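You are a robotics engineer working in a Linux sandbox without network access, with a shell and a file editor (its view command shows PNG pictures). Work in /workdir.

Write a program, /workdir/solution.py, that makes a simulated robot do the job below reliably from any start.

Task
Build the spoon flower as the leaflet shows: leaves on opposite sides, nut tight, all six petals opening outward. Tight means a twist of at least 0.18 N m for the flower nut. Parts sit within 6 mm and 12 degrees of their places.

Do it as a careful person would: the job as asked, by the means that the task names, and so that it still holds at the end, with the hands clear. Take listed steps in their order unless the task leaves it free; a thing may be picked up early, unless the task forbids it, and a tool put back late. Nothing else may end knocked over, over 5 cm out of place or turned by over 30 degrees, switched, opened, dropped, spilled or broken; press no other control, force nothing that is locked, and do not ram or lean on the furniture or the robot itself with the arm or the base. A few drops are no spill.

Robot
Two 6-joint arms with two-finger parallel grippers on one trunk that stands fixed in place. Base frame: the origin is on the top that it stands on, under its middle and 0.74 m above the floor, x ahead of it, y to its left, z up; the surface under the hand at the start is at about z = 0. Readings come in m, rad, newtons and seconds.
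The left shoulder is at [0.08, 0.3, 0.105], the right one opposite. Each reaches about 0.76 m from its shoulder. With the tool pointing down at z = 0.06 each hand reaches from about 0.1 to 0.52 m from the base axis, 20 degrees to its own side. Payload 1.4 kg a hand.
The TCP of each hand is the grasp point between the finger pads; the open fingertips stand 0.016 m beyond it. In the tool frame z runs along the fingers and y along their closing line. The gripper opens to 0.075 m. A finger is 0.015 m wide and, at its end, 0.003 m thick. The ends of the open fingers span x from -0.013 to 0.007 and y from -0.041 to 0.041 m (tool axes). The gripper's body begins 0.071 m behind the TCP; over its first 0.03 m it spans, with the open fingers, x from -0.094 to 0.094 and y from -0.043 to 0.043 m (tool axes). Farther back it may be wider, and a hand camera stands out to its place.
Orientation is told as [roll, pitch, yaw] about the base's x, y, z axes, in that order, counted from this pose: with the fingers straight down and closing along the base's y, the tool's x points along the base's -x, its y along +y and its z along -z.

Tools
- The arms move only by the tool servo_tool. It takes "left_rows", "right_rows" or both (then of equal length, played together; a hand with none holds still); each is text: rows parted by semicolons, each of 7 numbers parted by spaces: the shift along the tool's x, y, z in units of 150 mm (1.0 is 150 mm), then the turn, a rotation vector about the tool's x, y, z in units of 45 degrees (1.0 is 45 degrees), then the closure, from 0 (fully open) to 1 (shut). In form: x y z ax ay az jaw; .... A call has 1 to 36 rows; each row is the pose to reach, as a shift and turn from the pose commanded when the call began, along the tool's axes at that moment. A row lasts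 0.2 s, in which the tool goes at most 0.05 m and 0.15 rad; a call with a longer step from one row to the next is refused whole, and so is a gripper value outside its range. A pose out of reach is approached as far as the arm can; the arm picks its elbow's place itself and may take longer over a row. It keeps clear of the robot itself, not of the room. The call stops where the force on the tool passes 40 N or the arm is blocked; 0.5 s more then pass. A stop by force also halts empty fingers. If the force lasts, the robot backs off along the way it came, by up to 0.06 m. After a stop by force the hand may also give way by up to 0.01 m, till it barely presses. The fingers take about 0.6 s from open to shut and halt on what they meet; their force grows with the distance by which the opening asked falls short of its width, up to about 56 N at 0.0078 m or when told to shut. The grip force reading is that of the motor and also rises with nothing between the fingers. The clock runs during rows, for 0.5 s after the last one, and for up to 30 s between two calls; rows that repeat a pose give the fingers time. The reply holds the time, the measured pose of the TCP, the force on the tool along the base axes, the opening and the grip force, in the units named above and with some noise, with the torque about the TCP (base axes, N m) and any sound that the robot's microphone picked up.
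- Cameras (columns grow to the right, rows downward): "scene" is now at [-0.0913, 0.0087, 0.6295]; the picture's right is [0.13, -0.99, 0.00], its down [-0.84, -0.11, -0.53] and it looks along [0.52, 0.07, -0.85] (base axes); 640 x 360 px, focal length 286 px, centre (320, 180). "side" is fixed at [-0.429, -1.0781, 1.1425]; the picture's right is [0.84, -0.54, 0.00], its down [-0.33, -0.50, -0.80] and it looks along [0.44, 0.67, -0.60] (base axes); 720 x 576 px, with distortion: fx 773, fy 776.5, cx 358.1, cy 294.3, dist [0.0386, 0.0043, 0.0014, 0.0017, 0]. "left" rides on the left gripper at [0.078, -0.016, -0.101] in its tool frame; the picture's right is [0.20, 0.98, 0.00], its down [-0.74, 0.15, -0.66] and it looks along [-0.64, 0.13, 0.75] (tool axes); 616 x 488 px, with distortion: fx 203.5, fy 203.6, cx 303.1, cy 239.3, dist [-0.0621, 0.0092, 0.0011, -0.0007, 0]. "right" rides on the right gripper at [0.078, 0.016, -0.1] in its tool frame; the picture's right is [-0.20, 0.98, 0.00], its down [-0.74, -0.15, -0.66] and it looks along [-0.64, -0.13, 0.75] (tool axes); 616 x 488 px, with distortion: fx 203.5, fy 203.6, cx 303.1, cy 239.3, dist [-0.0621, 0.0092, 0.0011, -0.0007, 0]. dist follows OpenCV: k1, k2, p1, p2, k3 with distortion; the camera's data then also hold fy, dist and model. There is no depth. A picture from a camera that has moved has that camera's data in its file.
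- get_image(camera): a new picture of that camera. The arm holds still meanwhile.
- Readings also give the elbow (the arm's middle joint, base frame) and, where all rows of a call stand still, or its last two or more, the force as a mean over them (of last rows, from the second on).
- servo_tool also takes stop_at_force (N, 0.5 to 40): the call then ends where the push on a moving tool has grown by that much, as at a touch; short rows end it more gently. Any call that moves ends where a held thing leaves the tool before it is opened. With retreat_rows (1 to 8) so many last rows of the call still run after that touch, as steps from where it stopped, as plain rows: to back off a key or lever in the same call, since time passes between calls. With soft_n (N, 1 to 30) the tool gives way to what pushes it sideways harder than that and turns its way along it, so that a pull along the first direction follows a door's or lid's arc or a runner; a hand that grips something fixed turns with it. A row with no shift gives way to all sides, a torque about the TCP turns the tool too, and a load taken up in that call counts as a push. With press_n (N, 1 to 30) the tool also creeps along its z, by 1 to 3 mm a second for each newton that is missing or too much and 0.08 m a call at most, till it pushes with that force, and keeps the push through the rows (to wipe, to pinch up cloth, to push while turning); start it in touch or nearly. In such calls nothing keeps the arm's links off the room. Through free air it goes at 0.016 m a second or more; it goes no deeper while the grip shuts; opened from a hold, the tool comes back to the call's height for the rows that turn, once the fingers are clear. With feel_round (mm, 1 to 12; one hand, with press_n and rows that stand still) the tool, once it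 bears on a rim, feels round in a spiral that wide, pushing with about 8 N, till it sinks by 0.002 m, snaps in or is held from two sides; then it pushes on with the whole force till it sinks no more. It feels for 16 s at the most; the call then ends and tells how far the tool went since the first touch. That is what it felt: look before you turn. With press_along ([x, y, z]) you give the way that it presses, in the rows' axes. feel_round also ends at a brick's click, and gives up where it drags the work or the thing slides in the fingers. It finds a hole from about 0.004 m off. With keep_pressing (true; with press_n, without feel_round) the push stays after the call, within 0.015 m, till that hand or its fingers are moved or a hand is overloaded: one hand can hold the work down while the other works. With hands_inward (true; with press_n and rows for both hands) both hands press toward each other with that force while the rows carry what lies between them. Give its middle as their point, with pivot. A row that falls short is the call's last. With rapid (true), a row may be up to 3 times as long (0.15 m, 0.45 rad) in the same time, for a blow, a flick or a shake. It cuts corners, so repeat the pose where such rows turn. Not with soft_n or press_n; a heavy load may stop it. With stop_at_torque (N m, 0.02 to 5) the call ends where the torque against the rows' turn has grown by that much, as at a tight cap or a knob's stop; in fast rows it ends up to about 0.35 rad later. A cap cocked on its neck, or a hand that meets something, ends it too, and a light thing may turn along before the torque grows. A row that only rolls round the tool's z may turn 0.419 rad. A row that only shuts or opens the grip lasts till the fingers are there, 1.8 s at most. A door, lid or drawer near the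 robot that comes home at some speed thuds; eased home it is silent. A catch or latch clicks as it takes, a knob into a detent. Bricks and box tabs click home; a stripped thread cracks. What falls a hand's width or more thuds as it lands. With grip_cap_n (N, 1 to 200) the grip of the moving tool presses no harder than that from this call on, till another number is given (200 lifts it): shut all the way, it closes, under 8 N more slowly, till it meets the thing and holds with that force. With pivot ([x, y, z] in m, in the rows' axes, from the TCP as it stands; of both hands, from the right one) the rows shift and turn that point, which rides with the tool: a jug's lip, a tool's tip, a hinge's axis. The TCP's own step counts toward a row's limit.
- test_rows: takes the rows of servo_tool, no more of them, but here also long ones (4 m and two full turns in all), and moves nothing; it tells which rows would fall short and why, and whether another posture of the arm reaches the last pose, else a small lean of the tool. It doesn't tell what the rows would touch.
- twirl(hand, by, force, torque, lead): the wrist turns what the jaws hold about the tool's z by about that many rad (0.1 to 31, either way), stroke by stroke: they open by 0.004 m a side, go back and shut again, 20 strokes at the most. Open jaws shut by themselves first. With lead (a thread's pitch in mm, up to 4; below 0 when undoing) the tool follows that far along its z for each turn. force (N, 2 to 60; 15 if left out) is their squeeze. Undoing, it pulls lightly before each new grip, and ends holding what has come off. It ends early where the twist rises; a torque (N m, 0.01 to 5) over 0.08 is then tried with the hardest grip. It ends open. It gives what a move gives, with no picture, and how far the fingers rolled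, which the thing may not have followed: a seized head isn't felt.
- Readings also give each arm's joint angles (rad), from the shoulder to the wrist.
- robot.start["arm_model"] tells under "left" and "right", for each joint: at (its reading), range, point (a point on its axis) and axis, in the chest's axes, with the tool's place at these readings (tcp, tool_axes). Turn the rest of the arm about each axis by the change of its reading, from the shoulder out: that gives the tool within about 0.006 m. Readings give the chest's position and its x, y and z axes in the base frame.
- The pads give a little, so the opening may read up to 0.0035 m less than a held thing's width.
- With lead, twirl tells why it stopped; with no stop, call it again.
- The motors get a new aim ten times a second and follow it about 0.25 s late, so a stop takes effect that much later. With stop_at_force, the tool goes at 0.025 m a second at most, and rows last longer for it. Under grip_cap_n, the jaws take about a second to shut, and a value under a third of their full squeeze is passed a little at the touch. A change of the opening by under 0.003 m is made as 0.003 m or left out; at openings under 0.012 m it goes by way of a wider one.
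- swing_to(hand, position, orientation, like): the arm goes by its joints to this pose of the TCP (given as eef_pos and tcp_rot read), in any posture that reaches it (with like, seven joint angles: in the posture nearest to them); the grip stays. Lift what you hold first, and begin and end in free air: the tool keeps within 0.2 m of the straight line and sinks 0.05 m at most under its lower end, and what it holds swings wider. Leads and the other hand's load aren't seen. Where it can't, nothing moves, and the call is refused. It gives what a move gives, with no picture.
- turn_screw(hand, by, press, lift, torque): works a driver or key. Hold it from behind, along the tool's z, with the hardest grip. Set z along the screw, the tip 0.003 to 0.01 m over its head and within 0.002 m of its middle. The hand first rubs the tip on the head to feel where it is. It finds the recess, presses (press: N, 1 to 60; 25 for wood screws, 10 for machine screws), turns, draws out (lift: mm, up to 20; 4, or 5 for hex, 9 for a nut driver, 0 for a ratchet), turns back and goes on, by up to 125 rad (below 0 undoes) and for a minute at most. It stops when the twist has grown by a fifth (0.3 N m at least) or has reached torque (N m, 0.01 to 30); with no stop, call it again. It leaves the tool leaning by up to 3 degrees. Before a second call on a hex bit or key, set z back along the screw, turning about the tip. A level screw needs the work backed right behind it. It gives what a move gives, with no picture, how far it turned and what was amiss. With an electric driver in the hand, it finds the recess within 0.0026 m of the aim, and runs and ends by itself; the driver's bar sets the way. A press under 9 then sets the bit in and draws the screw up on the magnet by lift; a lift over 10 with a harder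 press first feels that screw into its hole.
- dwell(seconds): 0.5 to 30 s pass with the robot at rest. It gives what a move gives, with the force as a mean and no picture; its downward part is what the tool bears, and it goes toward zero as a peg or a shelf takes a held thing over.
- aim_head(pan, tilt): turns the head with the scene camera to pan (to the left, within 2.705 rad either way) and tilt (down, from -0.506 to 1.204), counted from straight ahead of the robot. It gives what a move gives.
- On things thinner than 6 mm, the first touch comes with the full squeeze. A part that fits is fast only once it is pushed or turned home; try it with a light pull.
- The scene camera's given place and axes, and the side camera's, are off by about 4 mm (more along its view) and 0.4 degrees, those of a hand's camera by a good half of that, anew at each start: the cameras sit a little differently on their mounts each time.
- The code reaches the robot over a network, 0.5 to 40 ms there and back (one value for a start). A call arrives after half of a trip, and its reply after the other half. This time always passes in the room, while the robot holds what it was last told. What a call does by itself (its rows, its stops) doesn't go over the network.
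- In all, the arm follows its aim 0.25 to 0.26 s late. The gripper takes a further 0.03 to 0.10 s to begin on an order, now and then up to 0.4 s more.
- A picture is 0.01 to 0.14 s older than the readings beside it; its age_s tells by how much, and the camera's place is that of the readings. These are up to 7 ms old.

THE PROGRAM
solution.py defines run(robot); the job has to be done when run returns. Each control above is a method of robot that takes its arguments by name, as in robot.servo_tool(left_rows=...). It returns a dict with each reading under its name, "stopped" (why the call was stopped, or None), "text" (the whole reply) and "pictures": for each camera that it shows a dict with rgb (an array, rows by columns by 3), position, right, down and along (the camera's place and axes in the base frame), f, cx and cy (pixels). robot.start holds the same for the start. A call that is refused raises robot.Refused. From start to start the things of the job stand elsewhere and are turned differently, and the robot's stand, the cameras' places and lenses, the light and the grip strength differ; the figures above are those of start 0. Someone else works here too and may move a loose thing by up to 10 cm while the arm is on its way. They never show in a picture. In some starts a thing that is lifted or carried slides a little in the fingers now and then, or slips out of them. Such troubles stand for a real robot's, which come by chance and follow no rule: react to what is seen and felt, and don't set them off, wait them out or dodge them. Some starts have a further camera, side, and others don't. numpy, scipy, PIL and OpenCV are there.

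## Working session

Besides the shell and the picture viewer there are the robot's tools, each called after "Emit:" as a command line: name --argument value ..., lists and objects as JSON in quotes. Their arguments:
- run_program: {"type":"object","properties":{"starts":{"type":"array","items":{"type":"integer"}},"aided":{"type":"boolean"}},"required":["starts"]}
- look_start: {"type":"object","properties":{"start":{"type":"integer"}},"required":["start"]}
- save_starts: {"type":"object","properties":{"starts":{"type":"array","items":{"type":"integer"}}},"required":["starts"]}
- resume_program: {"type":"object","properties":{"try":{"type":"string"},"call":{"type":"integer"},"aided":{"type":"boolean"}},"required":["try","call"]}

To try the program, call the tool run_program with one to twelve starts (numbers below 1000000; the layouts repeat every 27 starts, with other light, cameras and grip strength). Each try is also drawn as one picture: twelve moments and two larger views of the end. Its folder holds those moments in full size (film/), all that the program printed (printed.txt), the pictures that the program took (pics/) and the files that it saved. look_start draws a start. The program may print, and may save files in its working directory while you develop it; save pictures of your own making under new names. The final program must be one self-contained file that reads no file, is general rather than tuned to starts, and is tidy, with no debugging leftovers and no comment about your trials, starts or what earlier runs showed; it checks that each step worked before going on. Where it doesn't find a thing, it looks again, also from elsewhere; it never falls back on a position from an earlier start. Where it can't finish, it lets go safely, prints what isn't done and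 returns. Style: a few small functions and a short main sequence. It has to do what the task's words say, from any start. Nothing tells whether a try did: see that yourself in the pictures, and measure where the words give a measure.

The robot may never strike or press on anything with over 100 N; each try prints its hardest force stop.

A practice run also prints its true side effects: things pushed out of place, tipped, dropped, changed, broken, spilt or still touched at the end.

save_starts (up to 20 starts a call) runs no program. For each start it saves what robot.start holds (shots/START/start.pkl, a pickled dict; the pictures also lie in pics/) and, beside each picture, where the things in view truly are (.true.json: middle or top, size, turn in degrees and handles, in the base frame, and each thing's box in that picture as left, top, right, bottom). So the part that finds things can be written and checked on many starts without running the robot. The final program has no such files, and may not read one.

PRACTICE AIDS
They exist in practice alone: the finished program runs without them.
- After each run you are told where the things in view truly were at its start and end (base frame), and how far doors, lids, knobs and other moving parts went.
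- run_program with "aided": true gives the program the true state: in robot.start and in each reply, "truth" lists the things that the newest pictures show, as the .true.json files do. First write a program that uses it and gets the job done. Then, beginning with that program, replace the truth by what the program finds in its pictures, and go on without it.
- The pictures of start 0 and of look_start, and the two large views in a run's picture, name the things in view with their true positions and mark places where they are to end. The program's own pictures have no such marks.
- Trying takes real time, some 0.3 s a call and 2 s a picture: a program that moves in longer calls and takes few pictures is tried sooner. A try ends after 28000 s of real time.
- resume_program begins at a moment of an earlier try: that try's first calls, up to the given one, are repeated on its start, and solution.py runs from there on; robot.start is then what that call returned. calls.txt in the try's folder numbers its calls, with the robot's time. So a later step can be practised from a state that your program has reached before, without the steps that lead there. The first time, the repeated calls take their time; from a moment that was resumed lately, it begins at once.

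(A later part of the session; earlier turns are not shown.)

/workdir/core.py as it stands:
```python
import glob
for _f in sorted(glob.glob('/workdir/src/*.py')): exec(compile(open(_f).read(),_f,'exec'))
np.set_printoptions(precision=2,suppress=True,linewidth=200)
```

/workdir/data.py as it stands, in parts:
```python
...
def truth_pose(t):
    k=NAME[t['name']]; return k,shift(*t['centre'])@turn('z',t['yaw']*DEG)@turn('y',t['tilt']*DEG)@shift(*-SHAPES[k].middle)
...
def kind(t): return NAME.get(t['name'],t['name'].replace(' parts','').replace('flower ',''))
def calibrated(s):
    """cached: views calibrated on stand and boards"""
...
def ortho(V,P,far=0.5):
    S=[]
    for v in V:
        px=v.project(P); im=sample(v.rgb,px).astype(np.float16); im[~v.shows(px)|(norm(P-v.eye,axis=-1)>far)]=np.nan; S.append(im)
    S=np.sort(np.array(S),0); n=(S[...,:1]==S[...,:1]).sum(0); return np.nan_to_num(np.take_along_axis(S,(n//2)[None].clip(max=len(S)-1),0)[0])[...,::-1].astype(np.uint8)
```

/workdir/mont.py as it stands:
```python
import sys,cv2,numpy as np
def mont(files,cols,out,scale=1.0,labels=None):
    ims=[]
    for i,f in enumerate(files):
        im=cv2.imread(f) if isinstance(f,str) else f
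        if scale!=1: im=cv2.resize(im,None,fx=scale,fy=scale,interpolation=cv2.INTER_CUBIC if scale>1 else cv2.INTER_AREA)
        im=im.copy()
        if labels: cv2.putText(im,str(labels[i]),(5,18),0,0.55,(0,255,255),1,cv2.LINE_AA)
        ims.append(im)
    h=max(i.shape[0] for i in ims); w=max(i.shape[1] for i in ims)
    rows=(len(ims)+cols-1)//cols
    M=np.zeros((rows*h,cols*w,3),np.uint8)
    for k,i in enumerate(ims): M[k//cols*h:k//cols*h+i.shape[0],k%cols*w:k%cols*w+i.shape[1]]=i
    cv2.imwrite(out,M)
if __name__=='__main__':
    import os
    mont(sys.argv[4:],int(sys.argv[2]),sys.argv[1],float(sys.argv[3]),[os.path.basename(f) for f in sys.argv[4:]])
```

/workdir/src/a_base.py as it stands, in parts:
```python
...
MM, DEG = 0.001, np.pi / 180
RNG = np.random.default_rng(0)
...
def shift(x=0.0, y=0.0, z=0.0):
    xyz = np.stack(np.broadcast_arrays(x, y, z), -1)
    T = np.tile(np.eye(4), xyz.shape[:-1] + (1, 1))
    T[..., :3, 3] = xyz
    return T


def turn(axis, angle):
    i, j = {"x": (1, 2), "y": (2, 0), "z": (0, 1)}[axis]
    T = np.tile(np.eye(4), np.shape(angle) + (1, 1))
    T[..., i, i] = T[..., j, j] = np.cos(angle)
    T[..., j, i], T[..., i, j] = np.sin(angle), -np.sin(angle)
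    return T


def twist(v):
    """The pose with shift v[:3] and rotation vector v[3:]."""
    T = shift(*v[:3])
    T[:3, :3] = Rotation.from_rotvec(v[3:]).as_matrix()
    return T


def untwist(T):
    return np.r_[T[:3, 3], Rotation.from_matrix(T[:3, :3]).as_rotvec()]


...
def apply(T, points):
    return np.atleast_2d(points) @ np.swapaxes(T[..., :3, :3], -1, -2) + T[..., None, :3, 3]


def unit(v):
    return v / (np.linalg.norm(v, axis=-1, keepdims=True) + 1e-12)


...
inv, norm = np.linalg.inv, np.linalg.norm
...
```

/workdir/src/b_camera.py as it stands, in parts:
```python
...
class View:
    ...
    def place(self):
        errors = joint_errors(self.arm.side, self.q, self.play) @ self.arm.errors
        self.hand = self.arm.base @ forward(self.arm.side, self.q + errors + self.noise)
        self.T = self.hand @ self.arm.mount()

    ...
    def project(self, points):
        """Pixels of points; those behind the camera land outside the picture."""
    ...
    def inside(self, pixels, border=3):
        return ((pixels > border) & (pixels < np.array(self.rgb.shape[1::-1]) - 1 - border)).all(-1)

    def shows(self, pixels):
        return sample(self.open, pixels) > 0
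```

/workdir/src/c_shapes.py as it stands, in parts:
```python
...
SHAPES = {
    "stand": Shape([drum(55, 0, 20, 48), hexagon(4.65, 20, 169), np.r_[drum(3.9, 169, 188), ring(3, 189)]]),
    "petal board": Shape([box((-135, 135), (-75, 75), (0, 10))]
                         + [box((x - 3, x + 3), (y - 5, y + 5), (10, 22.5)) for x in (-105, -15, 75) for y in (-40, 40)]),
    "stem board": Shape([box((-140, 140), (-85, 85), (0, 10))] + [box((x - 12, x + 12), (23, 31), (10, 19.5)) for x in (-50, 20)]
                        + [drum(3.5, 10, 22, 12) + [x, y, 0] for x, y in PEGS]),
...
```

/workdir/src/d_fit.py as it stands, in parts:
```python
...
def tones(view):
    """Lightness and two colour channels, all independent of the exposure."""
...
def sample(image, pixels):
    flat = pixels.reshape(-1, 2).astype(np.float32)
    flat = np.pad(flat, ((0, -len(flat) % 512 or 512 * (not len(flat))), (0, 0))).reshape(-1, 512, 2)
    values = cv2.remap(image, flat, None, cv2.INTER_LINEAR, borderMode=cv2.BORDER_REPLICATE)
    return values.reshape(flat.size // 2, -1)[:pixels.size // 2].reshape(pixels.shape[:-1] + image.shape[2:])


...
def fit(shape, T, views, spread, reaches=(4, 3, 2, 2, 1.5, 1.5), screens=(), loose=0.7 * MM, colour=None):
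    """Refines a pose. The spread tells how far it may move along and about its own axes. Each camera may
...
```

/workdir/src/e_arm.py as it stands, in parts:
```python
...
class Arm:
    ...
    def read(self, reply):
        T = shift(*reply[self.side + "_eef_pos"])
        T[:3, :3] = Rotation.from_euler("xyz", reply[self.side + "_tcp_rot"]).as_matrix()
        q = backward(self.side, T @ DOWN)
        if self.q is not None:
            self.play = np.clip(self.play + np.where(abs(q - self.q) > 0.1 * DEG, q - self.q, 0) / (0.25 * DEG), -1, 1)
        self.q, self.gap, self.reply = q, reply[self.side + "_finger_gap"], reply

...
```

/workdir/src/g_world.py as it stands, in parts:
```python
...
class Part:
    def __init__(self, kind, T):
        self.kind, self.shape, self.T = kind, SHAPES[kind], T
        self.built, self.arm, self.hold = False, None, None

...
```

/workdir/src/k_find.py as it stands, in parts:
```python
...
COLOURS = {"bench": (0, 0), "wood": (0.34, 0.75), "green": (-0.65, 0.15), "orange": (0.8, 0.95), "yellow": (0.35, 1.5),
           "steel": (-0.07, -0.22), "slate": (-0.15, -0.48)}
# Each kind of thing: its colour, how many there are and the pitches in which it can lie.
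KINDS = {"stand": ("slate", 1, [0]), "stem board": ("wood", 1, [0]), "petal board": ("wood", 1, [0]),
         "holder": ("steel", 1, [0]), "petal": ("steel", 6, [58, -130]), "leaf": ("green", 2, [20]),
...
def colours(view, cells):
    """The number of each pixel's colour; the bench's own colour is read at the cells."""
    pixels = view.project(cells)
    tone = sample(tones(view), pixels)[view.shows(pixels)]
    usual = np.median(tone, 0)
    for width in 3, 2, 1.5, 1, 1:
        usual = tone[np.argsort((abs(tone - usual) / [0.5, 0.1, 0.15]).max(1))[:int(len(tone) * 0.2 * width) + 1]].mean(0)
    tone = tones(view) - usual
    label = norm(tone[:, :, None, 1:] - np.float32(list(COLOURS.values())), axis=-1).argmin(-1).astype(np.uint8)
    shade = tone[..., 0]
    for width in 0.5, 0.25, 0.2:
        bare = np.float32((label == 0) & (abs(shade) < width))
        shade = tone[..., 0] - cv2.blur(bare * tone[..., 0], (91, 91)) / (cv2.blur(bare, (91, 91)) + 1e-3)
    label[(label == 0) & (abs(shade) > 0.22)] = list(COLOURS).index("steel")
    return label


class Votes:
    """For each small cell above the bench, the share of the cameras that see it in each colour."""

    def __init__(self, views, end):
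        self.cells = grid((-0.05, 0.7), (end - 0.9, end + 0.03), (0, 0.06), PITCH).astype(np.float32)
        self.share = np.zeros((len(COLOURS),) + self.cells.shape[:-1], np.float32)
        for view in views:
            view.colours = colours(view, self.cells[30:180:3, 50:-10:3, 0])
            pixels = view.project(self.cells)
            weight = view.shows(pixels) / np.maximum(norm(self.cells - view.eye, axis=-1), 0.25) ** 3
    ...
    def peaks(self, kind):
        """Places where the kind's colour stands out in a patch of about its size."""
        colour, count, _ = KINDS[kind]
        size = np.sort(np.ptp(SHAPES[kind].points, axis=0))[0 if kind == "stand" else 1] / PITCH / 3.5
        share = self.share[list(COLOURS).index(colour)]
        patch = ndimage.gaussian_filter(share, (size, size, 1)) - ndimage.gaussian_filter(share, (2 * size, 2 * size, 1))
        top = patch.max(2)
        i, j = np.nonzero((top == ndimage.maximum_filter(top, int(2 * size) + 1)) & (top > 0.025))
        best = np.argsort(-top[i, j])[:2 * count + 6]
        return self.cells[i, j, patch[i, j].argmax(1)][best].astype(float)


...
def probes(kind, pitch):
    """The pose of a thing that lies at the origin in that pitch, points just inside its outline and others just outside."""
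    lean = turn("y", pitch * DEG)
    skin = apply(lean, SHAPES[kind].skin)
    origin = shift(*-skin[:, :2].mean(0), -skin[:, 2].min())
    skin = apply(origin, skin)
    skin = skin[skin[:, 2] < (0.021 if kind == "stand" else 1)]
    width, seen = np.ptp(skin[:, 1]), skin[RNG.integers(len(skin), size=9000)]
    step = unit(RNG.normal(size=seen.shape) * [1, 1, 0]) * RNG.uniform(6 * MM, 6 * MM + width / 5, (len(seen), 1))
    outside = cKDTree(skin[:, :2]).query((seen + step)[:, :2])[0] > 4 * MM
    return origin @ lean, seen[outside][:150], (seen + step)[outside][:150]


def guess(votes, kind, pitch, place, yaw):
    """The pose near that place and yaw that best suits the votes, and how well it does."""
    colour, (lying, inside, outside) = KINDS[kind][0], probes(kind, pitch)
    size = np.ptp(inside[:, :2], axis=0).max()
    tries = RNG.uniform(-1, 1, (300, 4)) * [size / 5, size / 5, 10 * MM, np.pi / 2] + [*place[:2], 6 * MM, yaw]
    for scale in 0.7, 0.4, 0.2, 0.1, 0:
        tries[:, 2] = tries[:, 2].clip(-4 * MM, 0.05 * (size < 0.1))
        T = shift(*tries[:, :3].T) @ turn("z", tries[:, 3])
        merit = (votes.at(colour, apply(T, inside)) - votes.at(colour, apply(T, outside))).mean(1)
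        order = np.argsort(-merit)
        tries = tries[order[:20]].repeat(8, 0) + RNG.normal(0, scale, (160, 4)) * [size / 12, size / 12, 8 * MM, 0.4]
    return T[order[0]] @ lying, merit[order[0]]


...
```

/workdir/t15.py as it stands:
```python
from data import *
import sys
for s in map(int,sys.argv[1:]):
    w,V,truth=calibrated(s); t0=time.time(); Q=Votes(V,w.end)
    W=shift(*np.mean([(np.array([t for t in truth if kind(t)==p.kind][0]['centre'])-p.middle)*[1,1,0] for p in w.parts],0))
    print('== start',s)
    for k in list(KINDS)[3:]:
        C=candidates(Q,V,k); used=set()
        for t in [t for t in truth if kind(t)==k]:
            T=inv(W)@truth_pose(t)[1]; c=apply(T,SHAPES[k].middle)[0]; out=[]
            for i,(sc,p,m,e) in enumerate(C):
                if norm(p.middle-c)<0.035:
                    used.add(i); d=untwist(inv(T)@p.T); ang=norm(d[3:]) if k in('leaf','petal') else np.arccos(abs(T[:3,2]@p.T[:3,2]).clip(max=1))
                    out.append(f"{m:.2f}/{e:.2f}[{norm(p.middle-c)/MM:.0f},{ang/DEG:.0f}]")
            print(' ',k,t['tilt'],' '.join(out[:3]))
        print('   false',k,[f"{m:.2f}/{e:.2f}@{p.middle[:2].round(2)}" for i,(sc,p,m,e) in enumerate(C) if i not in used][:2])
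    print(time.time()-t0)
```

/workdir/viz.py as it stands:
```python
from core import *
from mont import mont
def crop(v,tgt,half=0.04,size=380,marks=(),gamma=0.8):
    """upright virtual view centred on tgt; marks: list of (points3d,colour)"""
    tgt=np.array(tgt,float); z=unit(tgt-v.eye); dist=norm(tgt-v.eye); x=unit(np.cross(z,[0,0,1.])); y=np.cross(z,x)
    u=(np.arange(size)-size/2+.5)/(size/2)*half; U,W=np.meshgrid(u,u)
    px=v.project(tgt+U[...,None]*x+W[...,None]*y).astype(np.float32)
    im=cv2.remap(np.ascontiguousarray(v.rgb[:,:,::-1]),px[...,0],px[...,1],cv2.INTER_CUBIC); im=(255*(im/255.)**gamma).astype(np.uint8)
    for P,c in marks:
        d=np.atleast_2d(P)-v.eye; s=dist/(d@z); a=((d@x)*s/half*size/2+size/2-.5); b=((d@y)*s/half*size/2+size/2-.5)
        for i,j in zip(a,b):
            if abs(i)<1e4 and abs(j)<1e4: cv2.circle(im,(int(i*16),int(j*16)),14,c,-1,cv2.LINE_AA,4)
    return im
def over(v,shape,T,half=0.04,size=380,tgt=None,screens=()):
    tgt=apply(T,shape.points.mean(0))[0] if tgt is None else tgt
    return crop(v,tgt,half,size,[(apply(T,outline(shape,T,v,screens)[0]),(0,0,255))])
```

View /workdir/v/a.png

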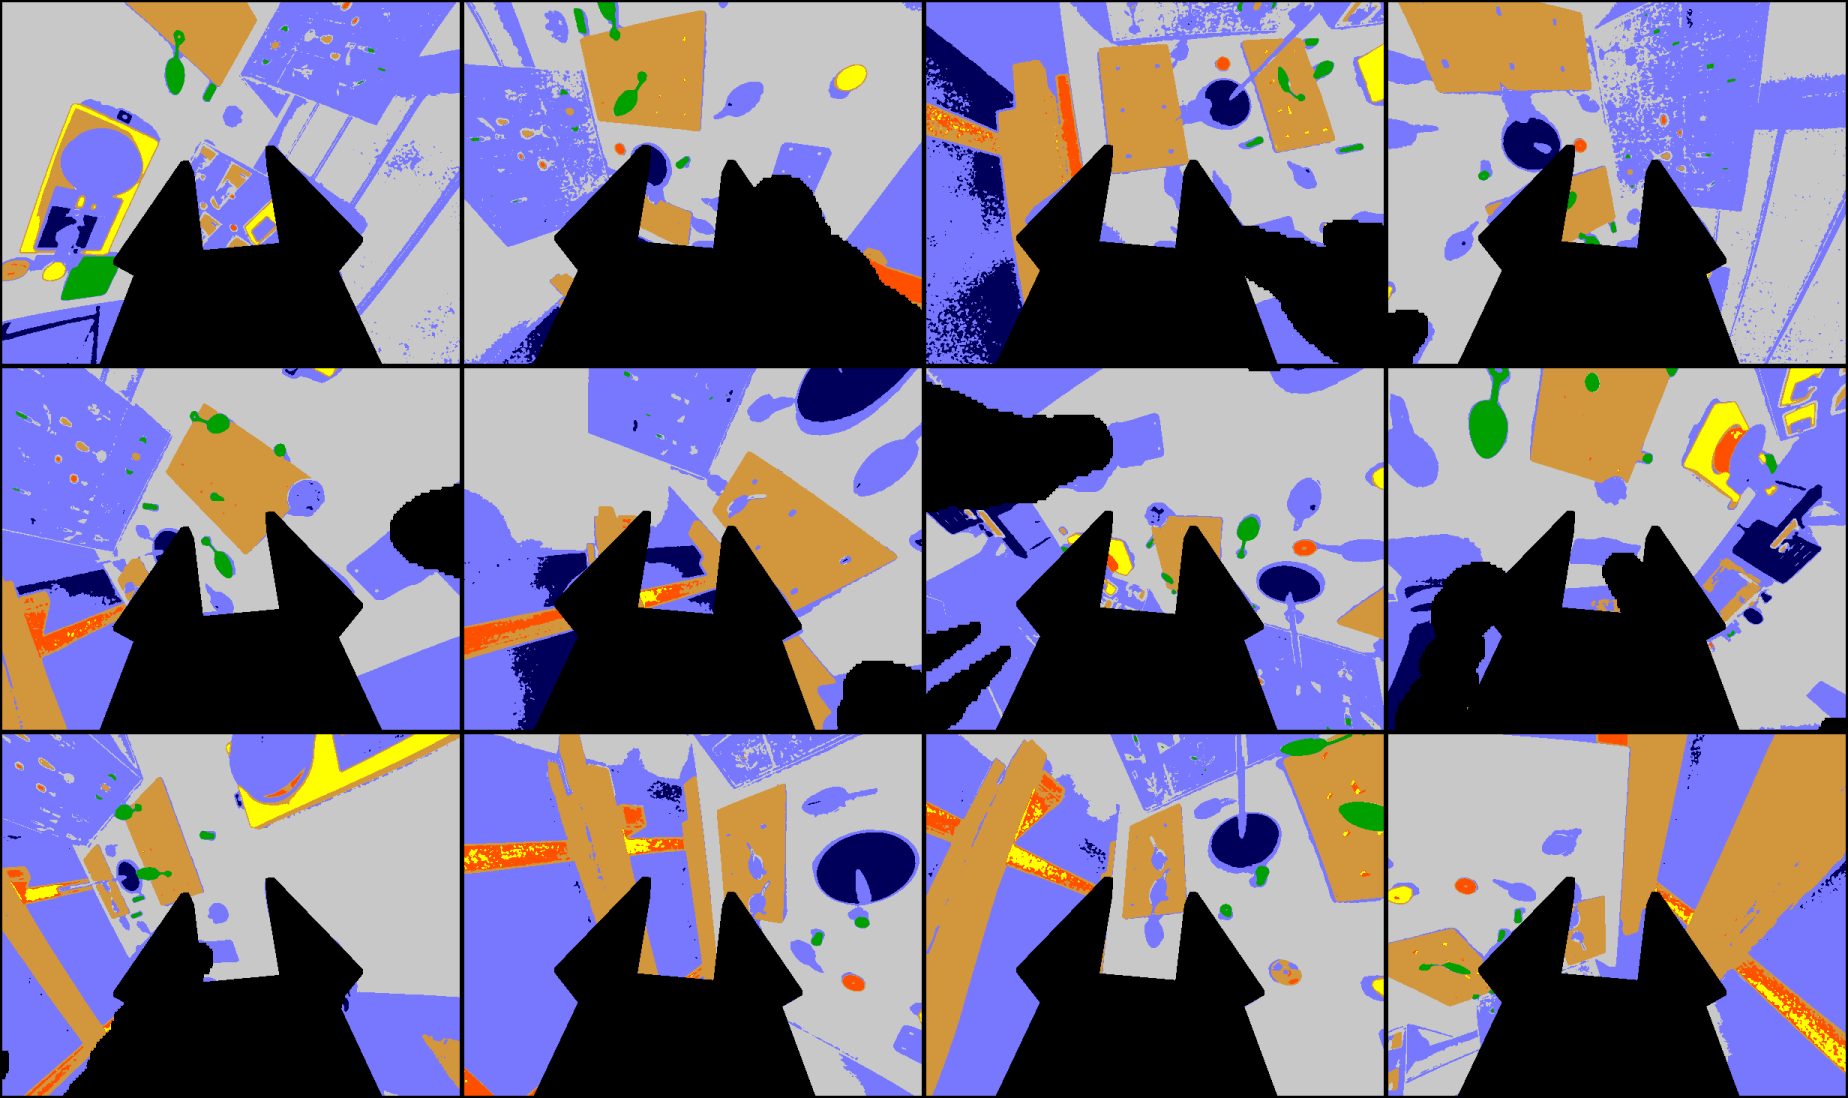

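```bash
cd /workdir; python3 - <<'E'
f='src/k_find.py'; s=open(f).read()
a=s.index("    shade = tone[..., 0]\n"); b=s.index("class Votes")
s=s[:a]+'''    for ground, scale in (0, [0.3, 9, 9]), (1, [9, 9, 0.2]):    # steel mirrors the bench and the wood, but not quite
        odd = np.zeros(label.shape)
        for width in 9, 2, 1, 1:
            bare = np.float32((label == ground) & (odd < width))
            usual = cv2.blur(bare[..., None] * tone, (91, 91)) / (cv2.blur(bare, (91, 91))[..., None] + 1e-3)
            odd = norm((tone - usual) / scale, axis=-1)
        label[(label == ground) & (odd > 1)] = list(COLOURS).index("steel")
    return label


'''+s[b:]
s=s.replace("tone = tones(view) - usual\n","tone = tones(view) - np.float32(usual)\n")
open(f,'w').write(s)
E
sed -i "s/for k in list(KINDS)\[3:\]:/for k in os.environ.get('K','holder petal leaf sleeve disc nut').split():/" t15.py
export K="holder petal"; (OMP_NUM_THREADS=1 python3 t15.py 2 7 11 > /tmp/o1 2>&1 &  OMP_NUM_THREADS=1 python3 t15.py 22 14 24 >/tmp/o2 2>&1; wait; cat /tmp/o1 /tmp/o2 | grep -v "false nut\|false disc\|false hol" | cut -c1-70)
```

```text
== start 2
  holder 0 0.62/0.48[1,2]
  petal 58 0.66/0.56[2,6] 0.65/0.37[10,171] 0.55/0.33[28,176]
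  petal 58 0.73/0.56[1,3] 0.73/0.39[11,176] 0.64/0.30[31,179]
  petal 130 0.46/0.52[2,179] 0.39/0.40[13,75] 0.38/0.37[26,105]
  petal 58 0.61/0.46[3,6] 0.62/0.35[14,175] 0.61/0.32[13,176]
  petal 52 0.44/0.65[1,2] 0.41/0.34[24,179] 0.36/0.32[22,180]
  petal 58 0.72/0.58[2,3] 0.73/0.39[13,180] 0.66/0.26[30,180]
   false petal ['0.44/0.33@[ 0.59 -0.  ]', '0.43/0.30@[0.56 0.  ]']
16.7118182182312
== start 7
  holder 0 0.78/0.53[4,1]
  petal 67 0.62/0.54[3,2] 0.62/0.54[4,3] 0.64/0.41[11,173]
  petal 58 0.59/0.47[2,10] 0.60/0.39[12,167] 0.50/0.35[28,177]
  petal 58 0.67/0.49[3,6] 0.69/0.38[12,178] 0.57/0.27[31,172]
  petal 58 0.49/0.54[2,3] 0.50/0.51[2,5] 0.46/0.48[14,177]
  petal 58 0.46/0.51[3,2] 0.45/0.43[13,172] 0.46/0.31[25,172]
  petal 58 0.60/0.60[4,1] 0.67/0.50[2,2] 0.66/0.39[11,176]
   false petal ['0.31/0.36@[0.55 0.06]', '0.31/0.35@[0.55 0.06]']
18.527209281921387
== start 11
  holder 0 0.79/0.55[1,1]
  petal 58 0.58/0.43[4,8] 0.56/0.41[15,176] 0.54/0.31[32,175]
  petal 58 0.30/0.33[15,170] 0.30/0.33[16,174] 0.26/0.32[24,136]
  petal 58 0.60/0.51[3,12] 0.62/0.39[13,168] 0.55/0.33[31,172]
  petal 61 0.49/0.65[1,7] 0.46/0.49[3,16] 0.46/0.44[9,172]
  petal 58 0.48/0.59[1,6] 0.49/0.47[9,172] 0.38/0.42[26,176]
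  petal 58 0.40/0.65[2,4] 0.41/0.42[11,170] 0.37/0.40[30,175]
   false petal ['0.36/0.36@[ 0.55 -0.04]', '0.35/0.36@[ 0.55 -0.04]']
16.201667070388794
== start 22
  holder 0 0.80/0.57[2,0]
  petal 130 0.48/0.78[2,178] 0.43/0.46[12,67] 0.40/0.45[32,105]
  petal 58 0.61/0.55[3,4] 0.61/0.35[9,177] 0.50/0.28[27,173]
  petal 67 0.51/0.57[7,10] 0.51/0.46[6,167] 0.48/0.28[23,170]
  petal 58 0.55/0.43[10,166] 0.55/0.43[11,167] 0.49/0.45[4,11]
  petal 58 0.60/0.60[2,2] 0.57/0.61[2,2] 0.59/0.43[12,174]
  petal 58 0.43/0.65[3,4] 0.48/0.50[32,177] 0.45/0.49[30,170]
   false petal ['0.36/0.36@[0.55 0.05]', '0.39/0.31@[0.06 0.26]']
16.937575578689575
== start 14
  holder 19 0.65/0.45[4,10]
  petal 58 0.76/0.62[2,2] 0.75/0.41[12,177] 0.59/0.27[24,179]
  petal 58 0.75/0.61[4,1] 0.75/0.48[9,177] 0.63/0.29[29,172]
  petal 60 0.36/0.67[4,38] 0.40/0.58[14,155] 0.37/0.43[14,159]
  petal 56 0.39/0.53[3,9] 0.43/0.44[13,171] 0.44/0.40[24,176]
  petal 58 0.56/0.47[4,6] 0.61/0.45[7,173] 0.48/0.31[29,171]
  petal 58 0.72/0.53[1,3] 0.72/0.52[1,3] 0.73/0.43[10,171]
   false petal ['0.52/0.36@[ 0.21 -0.22]', '0.52/0.35@[ 0.21 -0.22]']
15.763723373413086
== start 24
  holder 0 0.77/0.47[6,1]
  petal 60 0.44/0.49[3,22] 0.43/0.44[9,169] 0.35/0.33[30,176]
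  petal 130 0.69/0.70[4,179] 0.68/0.70[4,179] 0.63/0.57[10,78]
  petal 58 0.44/0.59[4,2] 0.46/0.52[5,159] 0.29/0.48[31,178]
  petal 58 0.40/0.36[3,22] 0.31/0.39[31,175] 0.38/0.33[14,177]
  petal 58 0.48/0.54[3,1] 0.47/0.54[2,1] 0.53/0.44[11,168]
  petal 67 0.53/0.67[3,1] 0.56/0.43[10,175] 0.52/0.27[27,170]
   false petal ['0.42/0.32@[ 0.02 -0.03]', '0.38/0.34@[ 0.02 -0.02]']
15.81219744682312
```

```bash
cd /workdir; git init -q 2>/dev/null; printf 'runs\nshots\nstart0\nv\n__pycache__\n*.pkl\n' > .gitignore; git add -A >/dev/null 2>&1; git commit -qm wip 2>&1 | tail -1
mkdir -p old; git mv src/i_try.py old/ 2>/dev/null || mv src/i_try.py old/; mv src/k_find.py old/k_find_old.py; mv src/j_survey.py old/j_survey_old.py
cat > src/i_find.py <<'E'
# ---------------------------------------------------------------- finding things in pictures

# Colours, as two channels less those of the bench.
COLOURS = {"bench": (0, 0), "wood": (0.34, 0.75), "green": (-0.65, 0.15), "orange": (0.8, 0.95), "yellow": (0.35, 1.5),
           "steel": (-0.07, -0.22), "slate": (-0.15, -0.48)}
# Each kind of thing: its colour and the pitches in which it can lie.
KINDS = {"stand": ("slate", [0]), "stem board": ("wood", [0]), "petal board": ("wood", [0]),
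         "holder": ("steel", [0, 180]), "petal": ("steel", [58, -130]), "leaf": ("green", [20, -150]),
         "sleeve": ("green", [0, 90]), "disc": ("orange", [0]), "nut": ("yellow", [0, 93, 180])}
PITCH = 3 * MM


def grid(x, y, z, pitch):
    return np.stack(np.meshgrid(*[np.arange(a, b + pitch / 2, pitch) for a, b in (x, y, z)], indexing="ij"), -1)


def colours(view, cells):
    """The number of each pixel's colour; the bench's own colour is read at the cells."""
    pixels = view.project(cells)
    tone = sample(tones(view), pixels)[view.shows(pixels)]
    usual = np.median(tone, 0)
    for share in 0.6, 0.4, 0.3, 0.2, 0.2:
        usual = tone[np.argsort((abs(tone - usual) / [0.5, 0.1, 0.15]).max(1))[:int(len(tone) * share) + 1]].mean(0)
    tone = tones(view) - usual
    label = norm(tone[:, :, None, 1:] - np.float32(list(COLOURS.values())), axis=-1).argmin(-1).astype(np.uint8)
    for ground, scale in (0, [0.3, 9, 9]), (1, [9, 9, 0.2]):    # steel mirrors the bench and the wood, but not quite
        odd = np.zeros(label.shape)
        for width in 9, 2, 1, 1:
            bare = np.float32((label == ground) & (odd < width))
            usual = cv2.blur(bare[..., None] * tone, (91, 91)) / (cv2.blur(bare, (91, 91))[..., None] + 1e-3)
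            odd = norm((tone - usual) / np.float32(scale), axis=-1)
        label[(label == ground) & (odd > 1)] = list(COLOURS).index("steel")
    return label


def vote(view, cells, labels):
    """The label that the view sees at each cell, and how much its vote weighs."""
    pixels = view.project(cells)
    return sample(labels, pixels.round()), view.shows(pixels) / np.maximum(norm(cells - view.eye, axis=-1), 0.25) ** 3


class Votes:
    """For each small cell above the bench, the share of the cameras that see it in each colour."""

    def __init__(self, views, end):
        self.cells = grid((-0.05, 0.7), (end - 0.9, end + 0.03), (0, 0.06), PITCH).astype(np.float32)
        self.share = np.zeros((len(COLOURS),) + self.cells.shape[:-1], np.float32)
        self.weight, self.views = np.full_like(self.share[0], 10), []
        for view in views:
            self.add(view)

    def add(self, view):
        self.views.append(view)
        view.colours = colours(view, self.cells[30:180:3, 50:-10:3, 0])
        for row, cells in enumerate(self.cells.reshape(len(self.cells), -1, 3)):
            seen, weight = (each.reshape(self.weight.shape[1:]) for each in vote(view, cells, view.colours))
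            self.weight[row] += weight
            self.share[:, row] += (np.equal.outer(range(len(COLOURS)), seen) - self.share[:, row]) * (weight / self.weight[row])

    def at(self, colour, points):
        index = np.moveaxis((points - self.cells[0, 0, 0]) / PITCH, -1, 0)
        return ndimage.map_coordinates(self.share[list(COLOURS).index(colour)], index, order=1, mode="nearest")

    def peaks(self, kind, count):
        """Places where the kind's colour stands out in a patch of about its size."""
        size = np.sort(np.ptp(SHAPES[kind].points, axis=0))[0 if kind == "stand" else 1] / PITCH / 3.5
        share = self.share[list(COLOURS).index(KINDS[kind][0])]
        patch = ndimage.gaussian_filter(share, (size, size, 1)) - ndimage.gaussian_filter(share, (2 * size, 2 * size, 1))
        top = patch.max(2)
        i, j = np.nonzero((top == ndimage.maximum_filter(top, int(2 * size) + 1)) & (top > 0.025))
        return self.cells[i, j, patch[i, j].argmax(1)][np.argsort(-top[i, j])[:count]].astype(float)

    def nearest(self, point):
        return sorted((v for v in self.views if v.shows(v.project(point))), key=lambda v: norm(v.eye - point))[:8]


@functools.cache
def probes(kind, pitch):
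    """The pose of a thing that lies at the origin in that pitch, points just inside its outline and others just outside."""
    lean = turn("y", pitch * DEG)
    skin = apply(lean, SHAPES[kind].skin)
    origin = shift(*-skin[:, :2].mean(0), -skin[:, 2].min())
    skin = apply(origin, skin)
    skin = skin[skin[:, 2] < (0.021 if kind == "stand" else 1)]
    width, seen = np.ptp(skin[:, 1]), skin[RNG.integers(len(skin), size=9000)]
    step = unit(RNG.normal(size=seen.shape) * [1, 1, 0]) * RNG.uniform(6 * MM, 6 * MM + width / 5, (len(seen), 1))
    outside = cKDTree(skin[:, :2]).query((seen + step)[:, :2])[0] > 4 * MM
    return origin @ lean, seen[outside][:150], (seen + step)[outside][:150]


def guess(votes, kind, pitch, place, yaw):
    """The pose near that place and yaw that best suits the votes, and how well it does."""
    colour, (lying, inside, outside) = KINDS[kind][0], probes(kind, pitch)
    size = np.ptp(inside[:, :2], axis=0).max()
    tries = RNG.uniform(-1, 1, (300, 4)) * [size / 5, size / 5, 10 * MM, np.pi / 2] + [*place[:2], 6 * MM, yaw]
    for scale in 0.7, 0.4, 0.2, 0.1, 0:
        tries[:, 2] = tries[:, 2].clip(-4 * MM, 0.05) * (size < 0.1)
        T = shift(*tries[:, :3].T) @ turn("z", tries[:, 3])
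        merit = (votes.at(colour, apply(T, inside)) - votes.at(colour, apply(T, outside))).mean(1)
        order = np.argsort(-merit)
        tries = tries[order[:20]].repeat(8, 0) + RNG.normal(0, scale, (160, 4)) * [size / 12, size / 12, 8 * MM, 0.4]
    return T[order[0]] @ lying, merit[order[0]]


def examine(votes, kind, place):
    """The part of that kind that best suits the pictures of that place. Its score is the share of its edges that they show."""
    shape, (colour, pitches), views = SHAPES[kind], KINDS[kind], votes.nearest(place)
    refine = functools.partial(fit, shape, views=views, spread=[8 * MM] * 3 + [10 * DEG] * 3, loose=1.2 * MM, colour=colour)
    guesses = [guess(votes, kind, pitch, place, yaw) for pitch in pitches for yaw in (0, np.pi)]
    fits = [refine(T, reaches=(10, 8, 6, 6, 4, 3, 2, 2, 1.5)) for T, merit in guesses if merit > 0.15 and len(views) > 1]
    fits = sorted(fits, key=lambda each: -each[1])[:2] or [(shift(*place), 0)]
    for attempt in range(8 * (fits[0][1] > 0.35)):
        T, score = fits[attempt % len(fits)]
        jolt = RNG.normal(size=6) * np.r_[[1.5 * MM] * 3, 5 * DEG, 5 * DEG, (25 if kind == "holder" else 4) * DEG]
        T = refine(T @ shift(*shape.middle) @ twist(jolt) @ shift(*-shape.middle), reaches=(5, 4, 3, 2, 2, 1.5))
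        fits[attempt % len(fits)] = max(T, fits[attempt % len(fits)], key=lambda each: each[1])
    return Part(kind, *max(fits, key=lambda each: each[1]))


def clutter(views, things, end):
    """Points on all else that stands on the bench: columns as high as most cameras see something unknown."""
    cells = grid((0.13, 0.73), (end - 0.9, end - 0.012), (0, 0.28), 2 * PITCH).astype(np.float32)
    known = np.vstack([apply(thing.T, thing.shape.skin) for thing in things])
    against, votes = np.zeros((2,) + cells.shape[:-1], np.float32)
    for view in views:
        unknown = cv2.morphologyEx(np.uint8(view.colours > 0), cv2.MORPH_CLOSE, np.ones((7, 7)))
        covered = np.zeros_like(unknown)
        for thing in things:
            for solid in thing.shape.solids:
                pixels = view.project(apply(thing.T, solid.points))
                cv2.fillConvexPoly(covered, cv2.convexHull(pixels.astype(np.int32)), 1)
        seen, weight = vote(view, cells, unknown & ~cv2.dilate(covered, np.ones((7, 7))))
        against, votes = against + weight * (1 - seen), votes + weight
    filled = np.minimum.accumulate(against <= 0.3 * votes, -1)
    filled &= filled[..., 2:3] & (cKDTree(known[:, :2]).query(cells[..., :1, :2])[0] > 0.01)
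    return cells[filled & ~ndimage.binary_erosion(filled)].astype(float)
E
cat > src/j_survey.py <<'E'
E
python3 - <<'E'
f='/workdir/src/g_world.py'; s=open(f).read()
s=s.replace('''    def __init__(self, kind, T):
        self.kind, self.shape, self.T = kind, SHAPES[kind], T
''','''    def __init__(self, kind, T, score=1.0):
        self.kind, self.shape, self.T, self.score = kind, SHAPES[kind], T, score
''')
open(f,'w').write(s)
E
cat > t24.py <<'E'
from data import *
from mont import mont
import sys
COUNT=dict(holder=1,petal=6,leaf=2,sleeve=3,disc=1,nut=1)
def overlaps(part,things):
    tree=cKDTree(np.vstack([apply(t.T,t.shape.skin) for t in things if KINDS[t.kind][0]==KINDS[part.kind][0]]+[[0,0,-1]])); return (tree.query(apply(part.T,part.shape.skin))[0]<4*MM).mean()>0.35
for s in map(int,sys.argv[1:]):
    w,V,truth=calibrated(s); t0=time.time(); Q=Votes(V,w.end); t1=time.time()
    W=shift(*np.mean([(np.array([t for t in truth if kind(t)==p.kind][0]['centre'])-p.middle)*[1,1,0] for p in w.parts],0))
    print('== start',s)
    for k,n in COUNT.items():
        out=[]
        for p in sorted((examine(Q,k,x) for x in Q.peaks(k,2*n+6)),key=lambda p:-p.score):
            if overlaps(p,w.parts): continue
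            t=min([t for t in truth if kind(t)==k],key=lambda t:norm(p.middle-t['centre'])); T=inv(W)@truth_pose(t)[1]; c=apply(T,SHAPES[k].middle)[0]; d=untwist(inv(T)@p.T); ang=norm(d[3:]) if k in('leaf','petal') else np.arccos(abs(T[:3,2]@p.T[:3,2]).clip(max=1))
            out.append(f"{p.score:.2f}[{norm(p.middle-c)/MM:.0f},{ang/DEG:.0f}]")
            if len(out)>n: break
            w.parts.append(p)
        print('  ',k,' '.join(out),end=';')
    t2=time.time(); P=clutter(V,w.parts,w.end); print('\n',t1-t0,t2-t1,time.time()-t2,len(P))
    G=grid((-0.06,0.74),(w.end-0.92,w.end+0.05),(0.004,0.004),0.002)[::-1,::-1,0]; im=ortho(V,G,0.6).copy()
    for x,y,z in P[np.argsort(P[:,2])]: cv2.circle(im,(int((w.end+0.05-y)/0.002),int((0.74-x)/0.002)),1,[int(c) for c in cv2.applyColorMap(np.uint8([[z/0.29*255]]),cv2.COLORMAP_JET)[0,0]],-1)
    cv2.imwrite(f'/tmp/c{s}.png',im)
E
(OMP_NUM_THREADS=1 python3 t24.py 2 7 11 > /tmp/o1 2>&1 &  OMP_NUM_THREADS=1 python3 t24.py 22 14 19 >/tmp/o2 2>&1; wait; cat /tmp/o1 /tmp/o2); python3 mont.py v/a.png 3 1.2 /tmp/c{2,7,11,22,14,19}.png
```

```text
bash: line 152: git: command not found
== start 2
   holder 0.54[2,2] 0.29[435,3];   petal 0.64[2,1] 0.64[1,2] 0.63[2,2] 0.61[2,2] 0.59[5,3] 0.51[3,180] 0.35[480,171];   leaf 0.71[1,2] 0.59[1,1] 0.24[54,178];   sleeve 0.77[2,29] 0.68[2,0] 0.65[1,0] 0.00[228,90];   disc 0.67[1,3] 0.00[553,0];   nut 0.82[3,1] 0.43[470,86];
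 7.888372898101807 34.262895584106445 1.8780100345611572 28442
== start 7
   holder 0.57[12,6] 0.32[578,17];   petal 0.67[2,3] 0.64[4,1] 0.62[2,2] 0.61[4,1] 0.55[2,3] 0.50[4,11] 0.38[447,93];   leaf 0.71[4,2] 0.69[2,1] 0.28[74,133];   sleeve 0.85[3,89] 0.73[3,1] 0.63[2,1] 0.00[144,0];   disc 0.71[3,33] 0.29[404,16];   nut 0.68[2,3] 0.51[866,15];
 7.576815605163574 32.60243606567383 1.6385300159454346 28449
== start 11
   holder 0.60[10,9] 0.33[503,10];   petal 0.68[2,2] 0.67[1,8] 0.66[2,4] 0.51[3,13] 0.50[5,7] 0.41[425,78] 0.40[14,166];   leaf 0.78[1,1] 0.68[1,2] 0.25[59,168];   sleeve 0.72[1,1] 0.71[2,1] 0.64[1,1] 0.21[138,12];   disc 0.68[1,4] 0.16[313,5];   nut 0.83[3,2] 0.38[806,86];
 7.934131145477295 33.599833726882935 1.6458919048309326 30101
== start 22
   holder 0.65[9,6] 0.35[458,15];   petal 0.78[2,178] 0.64[3,4] 0.62[3,1] 0.62[2,1] 0.58[8,9] 0.46[4,12] 0.38[486,162];   leaf 0.62[3,1] 0.50[5,4] 0.33[37,171];   sleeve 0.74[3,1] 0.70[2,1] 0.57[2,0] 0.44[212,27];   disc 0.70[3,3] 0.00[343,0];   nut 0.67[5,0] 0.34[389,80];
 8.03292727470398 30.93259286880493 1.682499885559082 29485
== start 14
   holder 0.52[8,4] 0.36[565,6];   petal 0.67[4,38] 0.64[4,3] 0.62[2,2] 0.57[2,5] 0.54[3,1] 0.46[4,6] 0.39[496,179];   leaf 0.73[3,1] 0.70[2,1] 0.16[195,55];   sleeve 0.68[2,1] 0.41[15,86] 0.31[18,2] 0.19[105,10];   disc 0.74[2,1] 0.14[334,5];   nut 0.85[3,1] 0.45[530,35];
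 7.652198791503906 33.49732995033264 1.7306883335113525 26969
== start 19
   holder 0.54[3,3] 0.34[485,6];   petal 0.67[2,1] 0.67[3,1] 0.66[2,2] 0.63[3,0] 0.56[4,10] 0.44[5,34] 0.43[447,109];   leaf 0.79[4,2] 0.72[5,1] 0.18[288,38];   sleeve 0.61[2,0] 0.60[1,0] 0.35[16,1] 0.29[172,16];   disc 0.73[3,2] 0.00[168,0];   nut 0.78[4,2] 0.53[847,21];
 7.81358528137207 35.58989763259888 1.6891627311706543 25621
```

View /workdir/v/a.png

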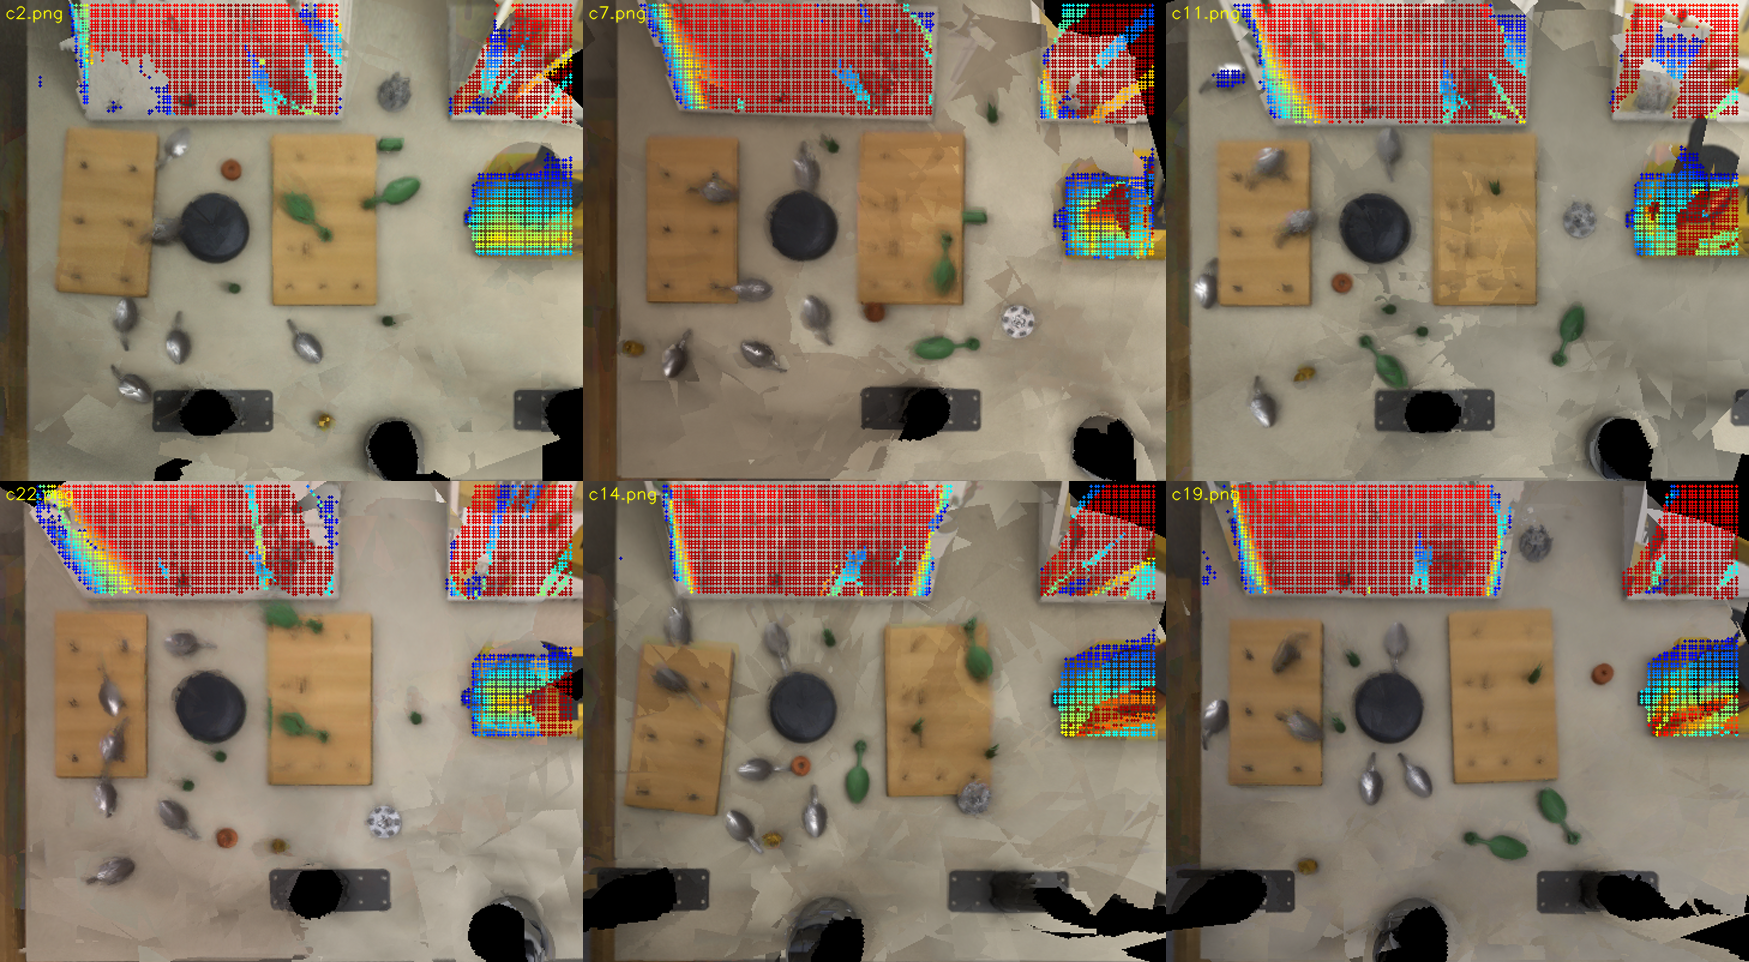

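```bash
cd /workdir; ls src old; cat > t25.py <<'E'
from data import *
from viz import *
ims=[]
for s in (14,19):
    w,V,truth=calibrated(s); Q=Votes(V,w.end); P=Q.peaks('sleeve',12); print((P/MM).round().tolist())
    for t in truth:
        if kind(t)=='sleeve':
            c=np.array(t['centre']); p=P[norm(P[:,:2]-c[:2],axis=1).argmin()]; print(s,c/MM,'peak',(p-c)/MM)
            for i in range(2):
                T,m=guess(Q,'sleeve',0,p,0); F,sc=fit(SHAPES['sleeve'],T,Q.nearest(p),[8*MM]*3+[10*DEG]*3,(10, 8, 6, 6, 4, 3, 2, 2, 1.5),loose=1.2*MM,colour='green'); print('    ',(T[:3,3]+[0,0,0.018]-c)/MM,round(m,2),(F[:3,3]+[0,0,0.018]-c)/MM,round(sc,2))
            for v in Q.nearest(p): ims.append(over(v,SHAPES['sleeve'],F,0.05,200,c))
            while len(ims)%8: ims.append(ims[-1]*0)
mont(ims,8,'v/a.png')
E
python3 t25.py
```

```text
old:
i_try.py
j_survey_old.py
k_find_old.py

src:
a_base.py
b_camera.py
c_shapes.py
d_fit.py
e_arm.py
f_room.py
g_world.py
h_grasp.py
i_find.py
j_survey.py
[[283.0, -261.0, 42.0], [322.0, -141.0, 45.0], [298.0, -51.0, 12.0], [472.0, 0.0, 33.0], [487.0, -228.0, 21.0], [565.0, -36.0, 45.0], [211.0, -45.0, 18.0], [565.0, -120.0, 45.0], [403.0, -246.0, 30.0], [259.0, -48.0, 6.0], [448.0, -234.0, 15.0], [250.0, -57.0, 6.0]]
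14 [ 286. -260.   28.] peak [-3. -1. 14.]
     [-5.13 -2.26 21.  ] 0.34 [-3.45 -1.18 21.3 ] 0.27
     [-4.62 -1.91 19.96] 0.34 [-3.31 -1.24 19.82] 0.29
14 [ 326. -141.   28.] peak [-4. -0. 17.]
     [-3.75 -2.15 18.18] 0.31 [-1.78 -1.48 16.9 ] 0.39
     [-5.27 -1.94 17.61] 0.32 [-2.11 -1.73 14.67] 0.43
14 [474.   1.  18.] peak [-2. -1. 15.]
     [-1.22 -4.45  4.42] 0.39 [-1.47 -2.6   2.81] 0.63
     [-1.04 -4.69  2.65] 0.4 [-1.42 -2.56  2.76] 0.64
[[403.0, -191.0, 45.0], [148.0, -92.0, 12.0], [148.0, -260.0, 15.0], [568.0, -8.0, 45.0], [331.0, 124.0, 33.0], [565.0, -95.0, 45.0], [439.0, 100.0, 33.0], [124.0, -176.0, 21.0], [220.0, -215.0, 18.0], [136.0, -131.0, 6.0], [178.0, -239.0, 9.0], [175.0, -200.0, 60.0]]
19 [441. 103.  18.] peak [-2. -3. 15.]
     [ 2.48 -1.76 -0.17] 0.38 [ 0.22 -2.19  1.27] 0.61
     [ 2.28 -2.65  0.14] 0.38 [ 0.2  -2.2   1.29] 0.6
19 [ 405. -189.   28.] peak [-2. -2. 17.]
     [-2.16 -3.68 19.76] 0.28 [-2.16 -3.19 17.91] 0.34
     [-0.54 -1.02 11.94] 0.28 [-1.87 -2.81  4.9 ] 0.56
19 [331. 126.  18.] peak [ 0. -2. 15.]
     [-0.79 -2.6   9.4 ] 0.38 [-1.75 -1.86  3.46] 0.57
     [-1.18 -2.6   9.37] 0.38 [-1.75 -1.86  3.48] 0.56
```

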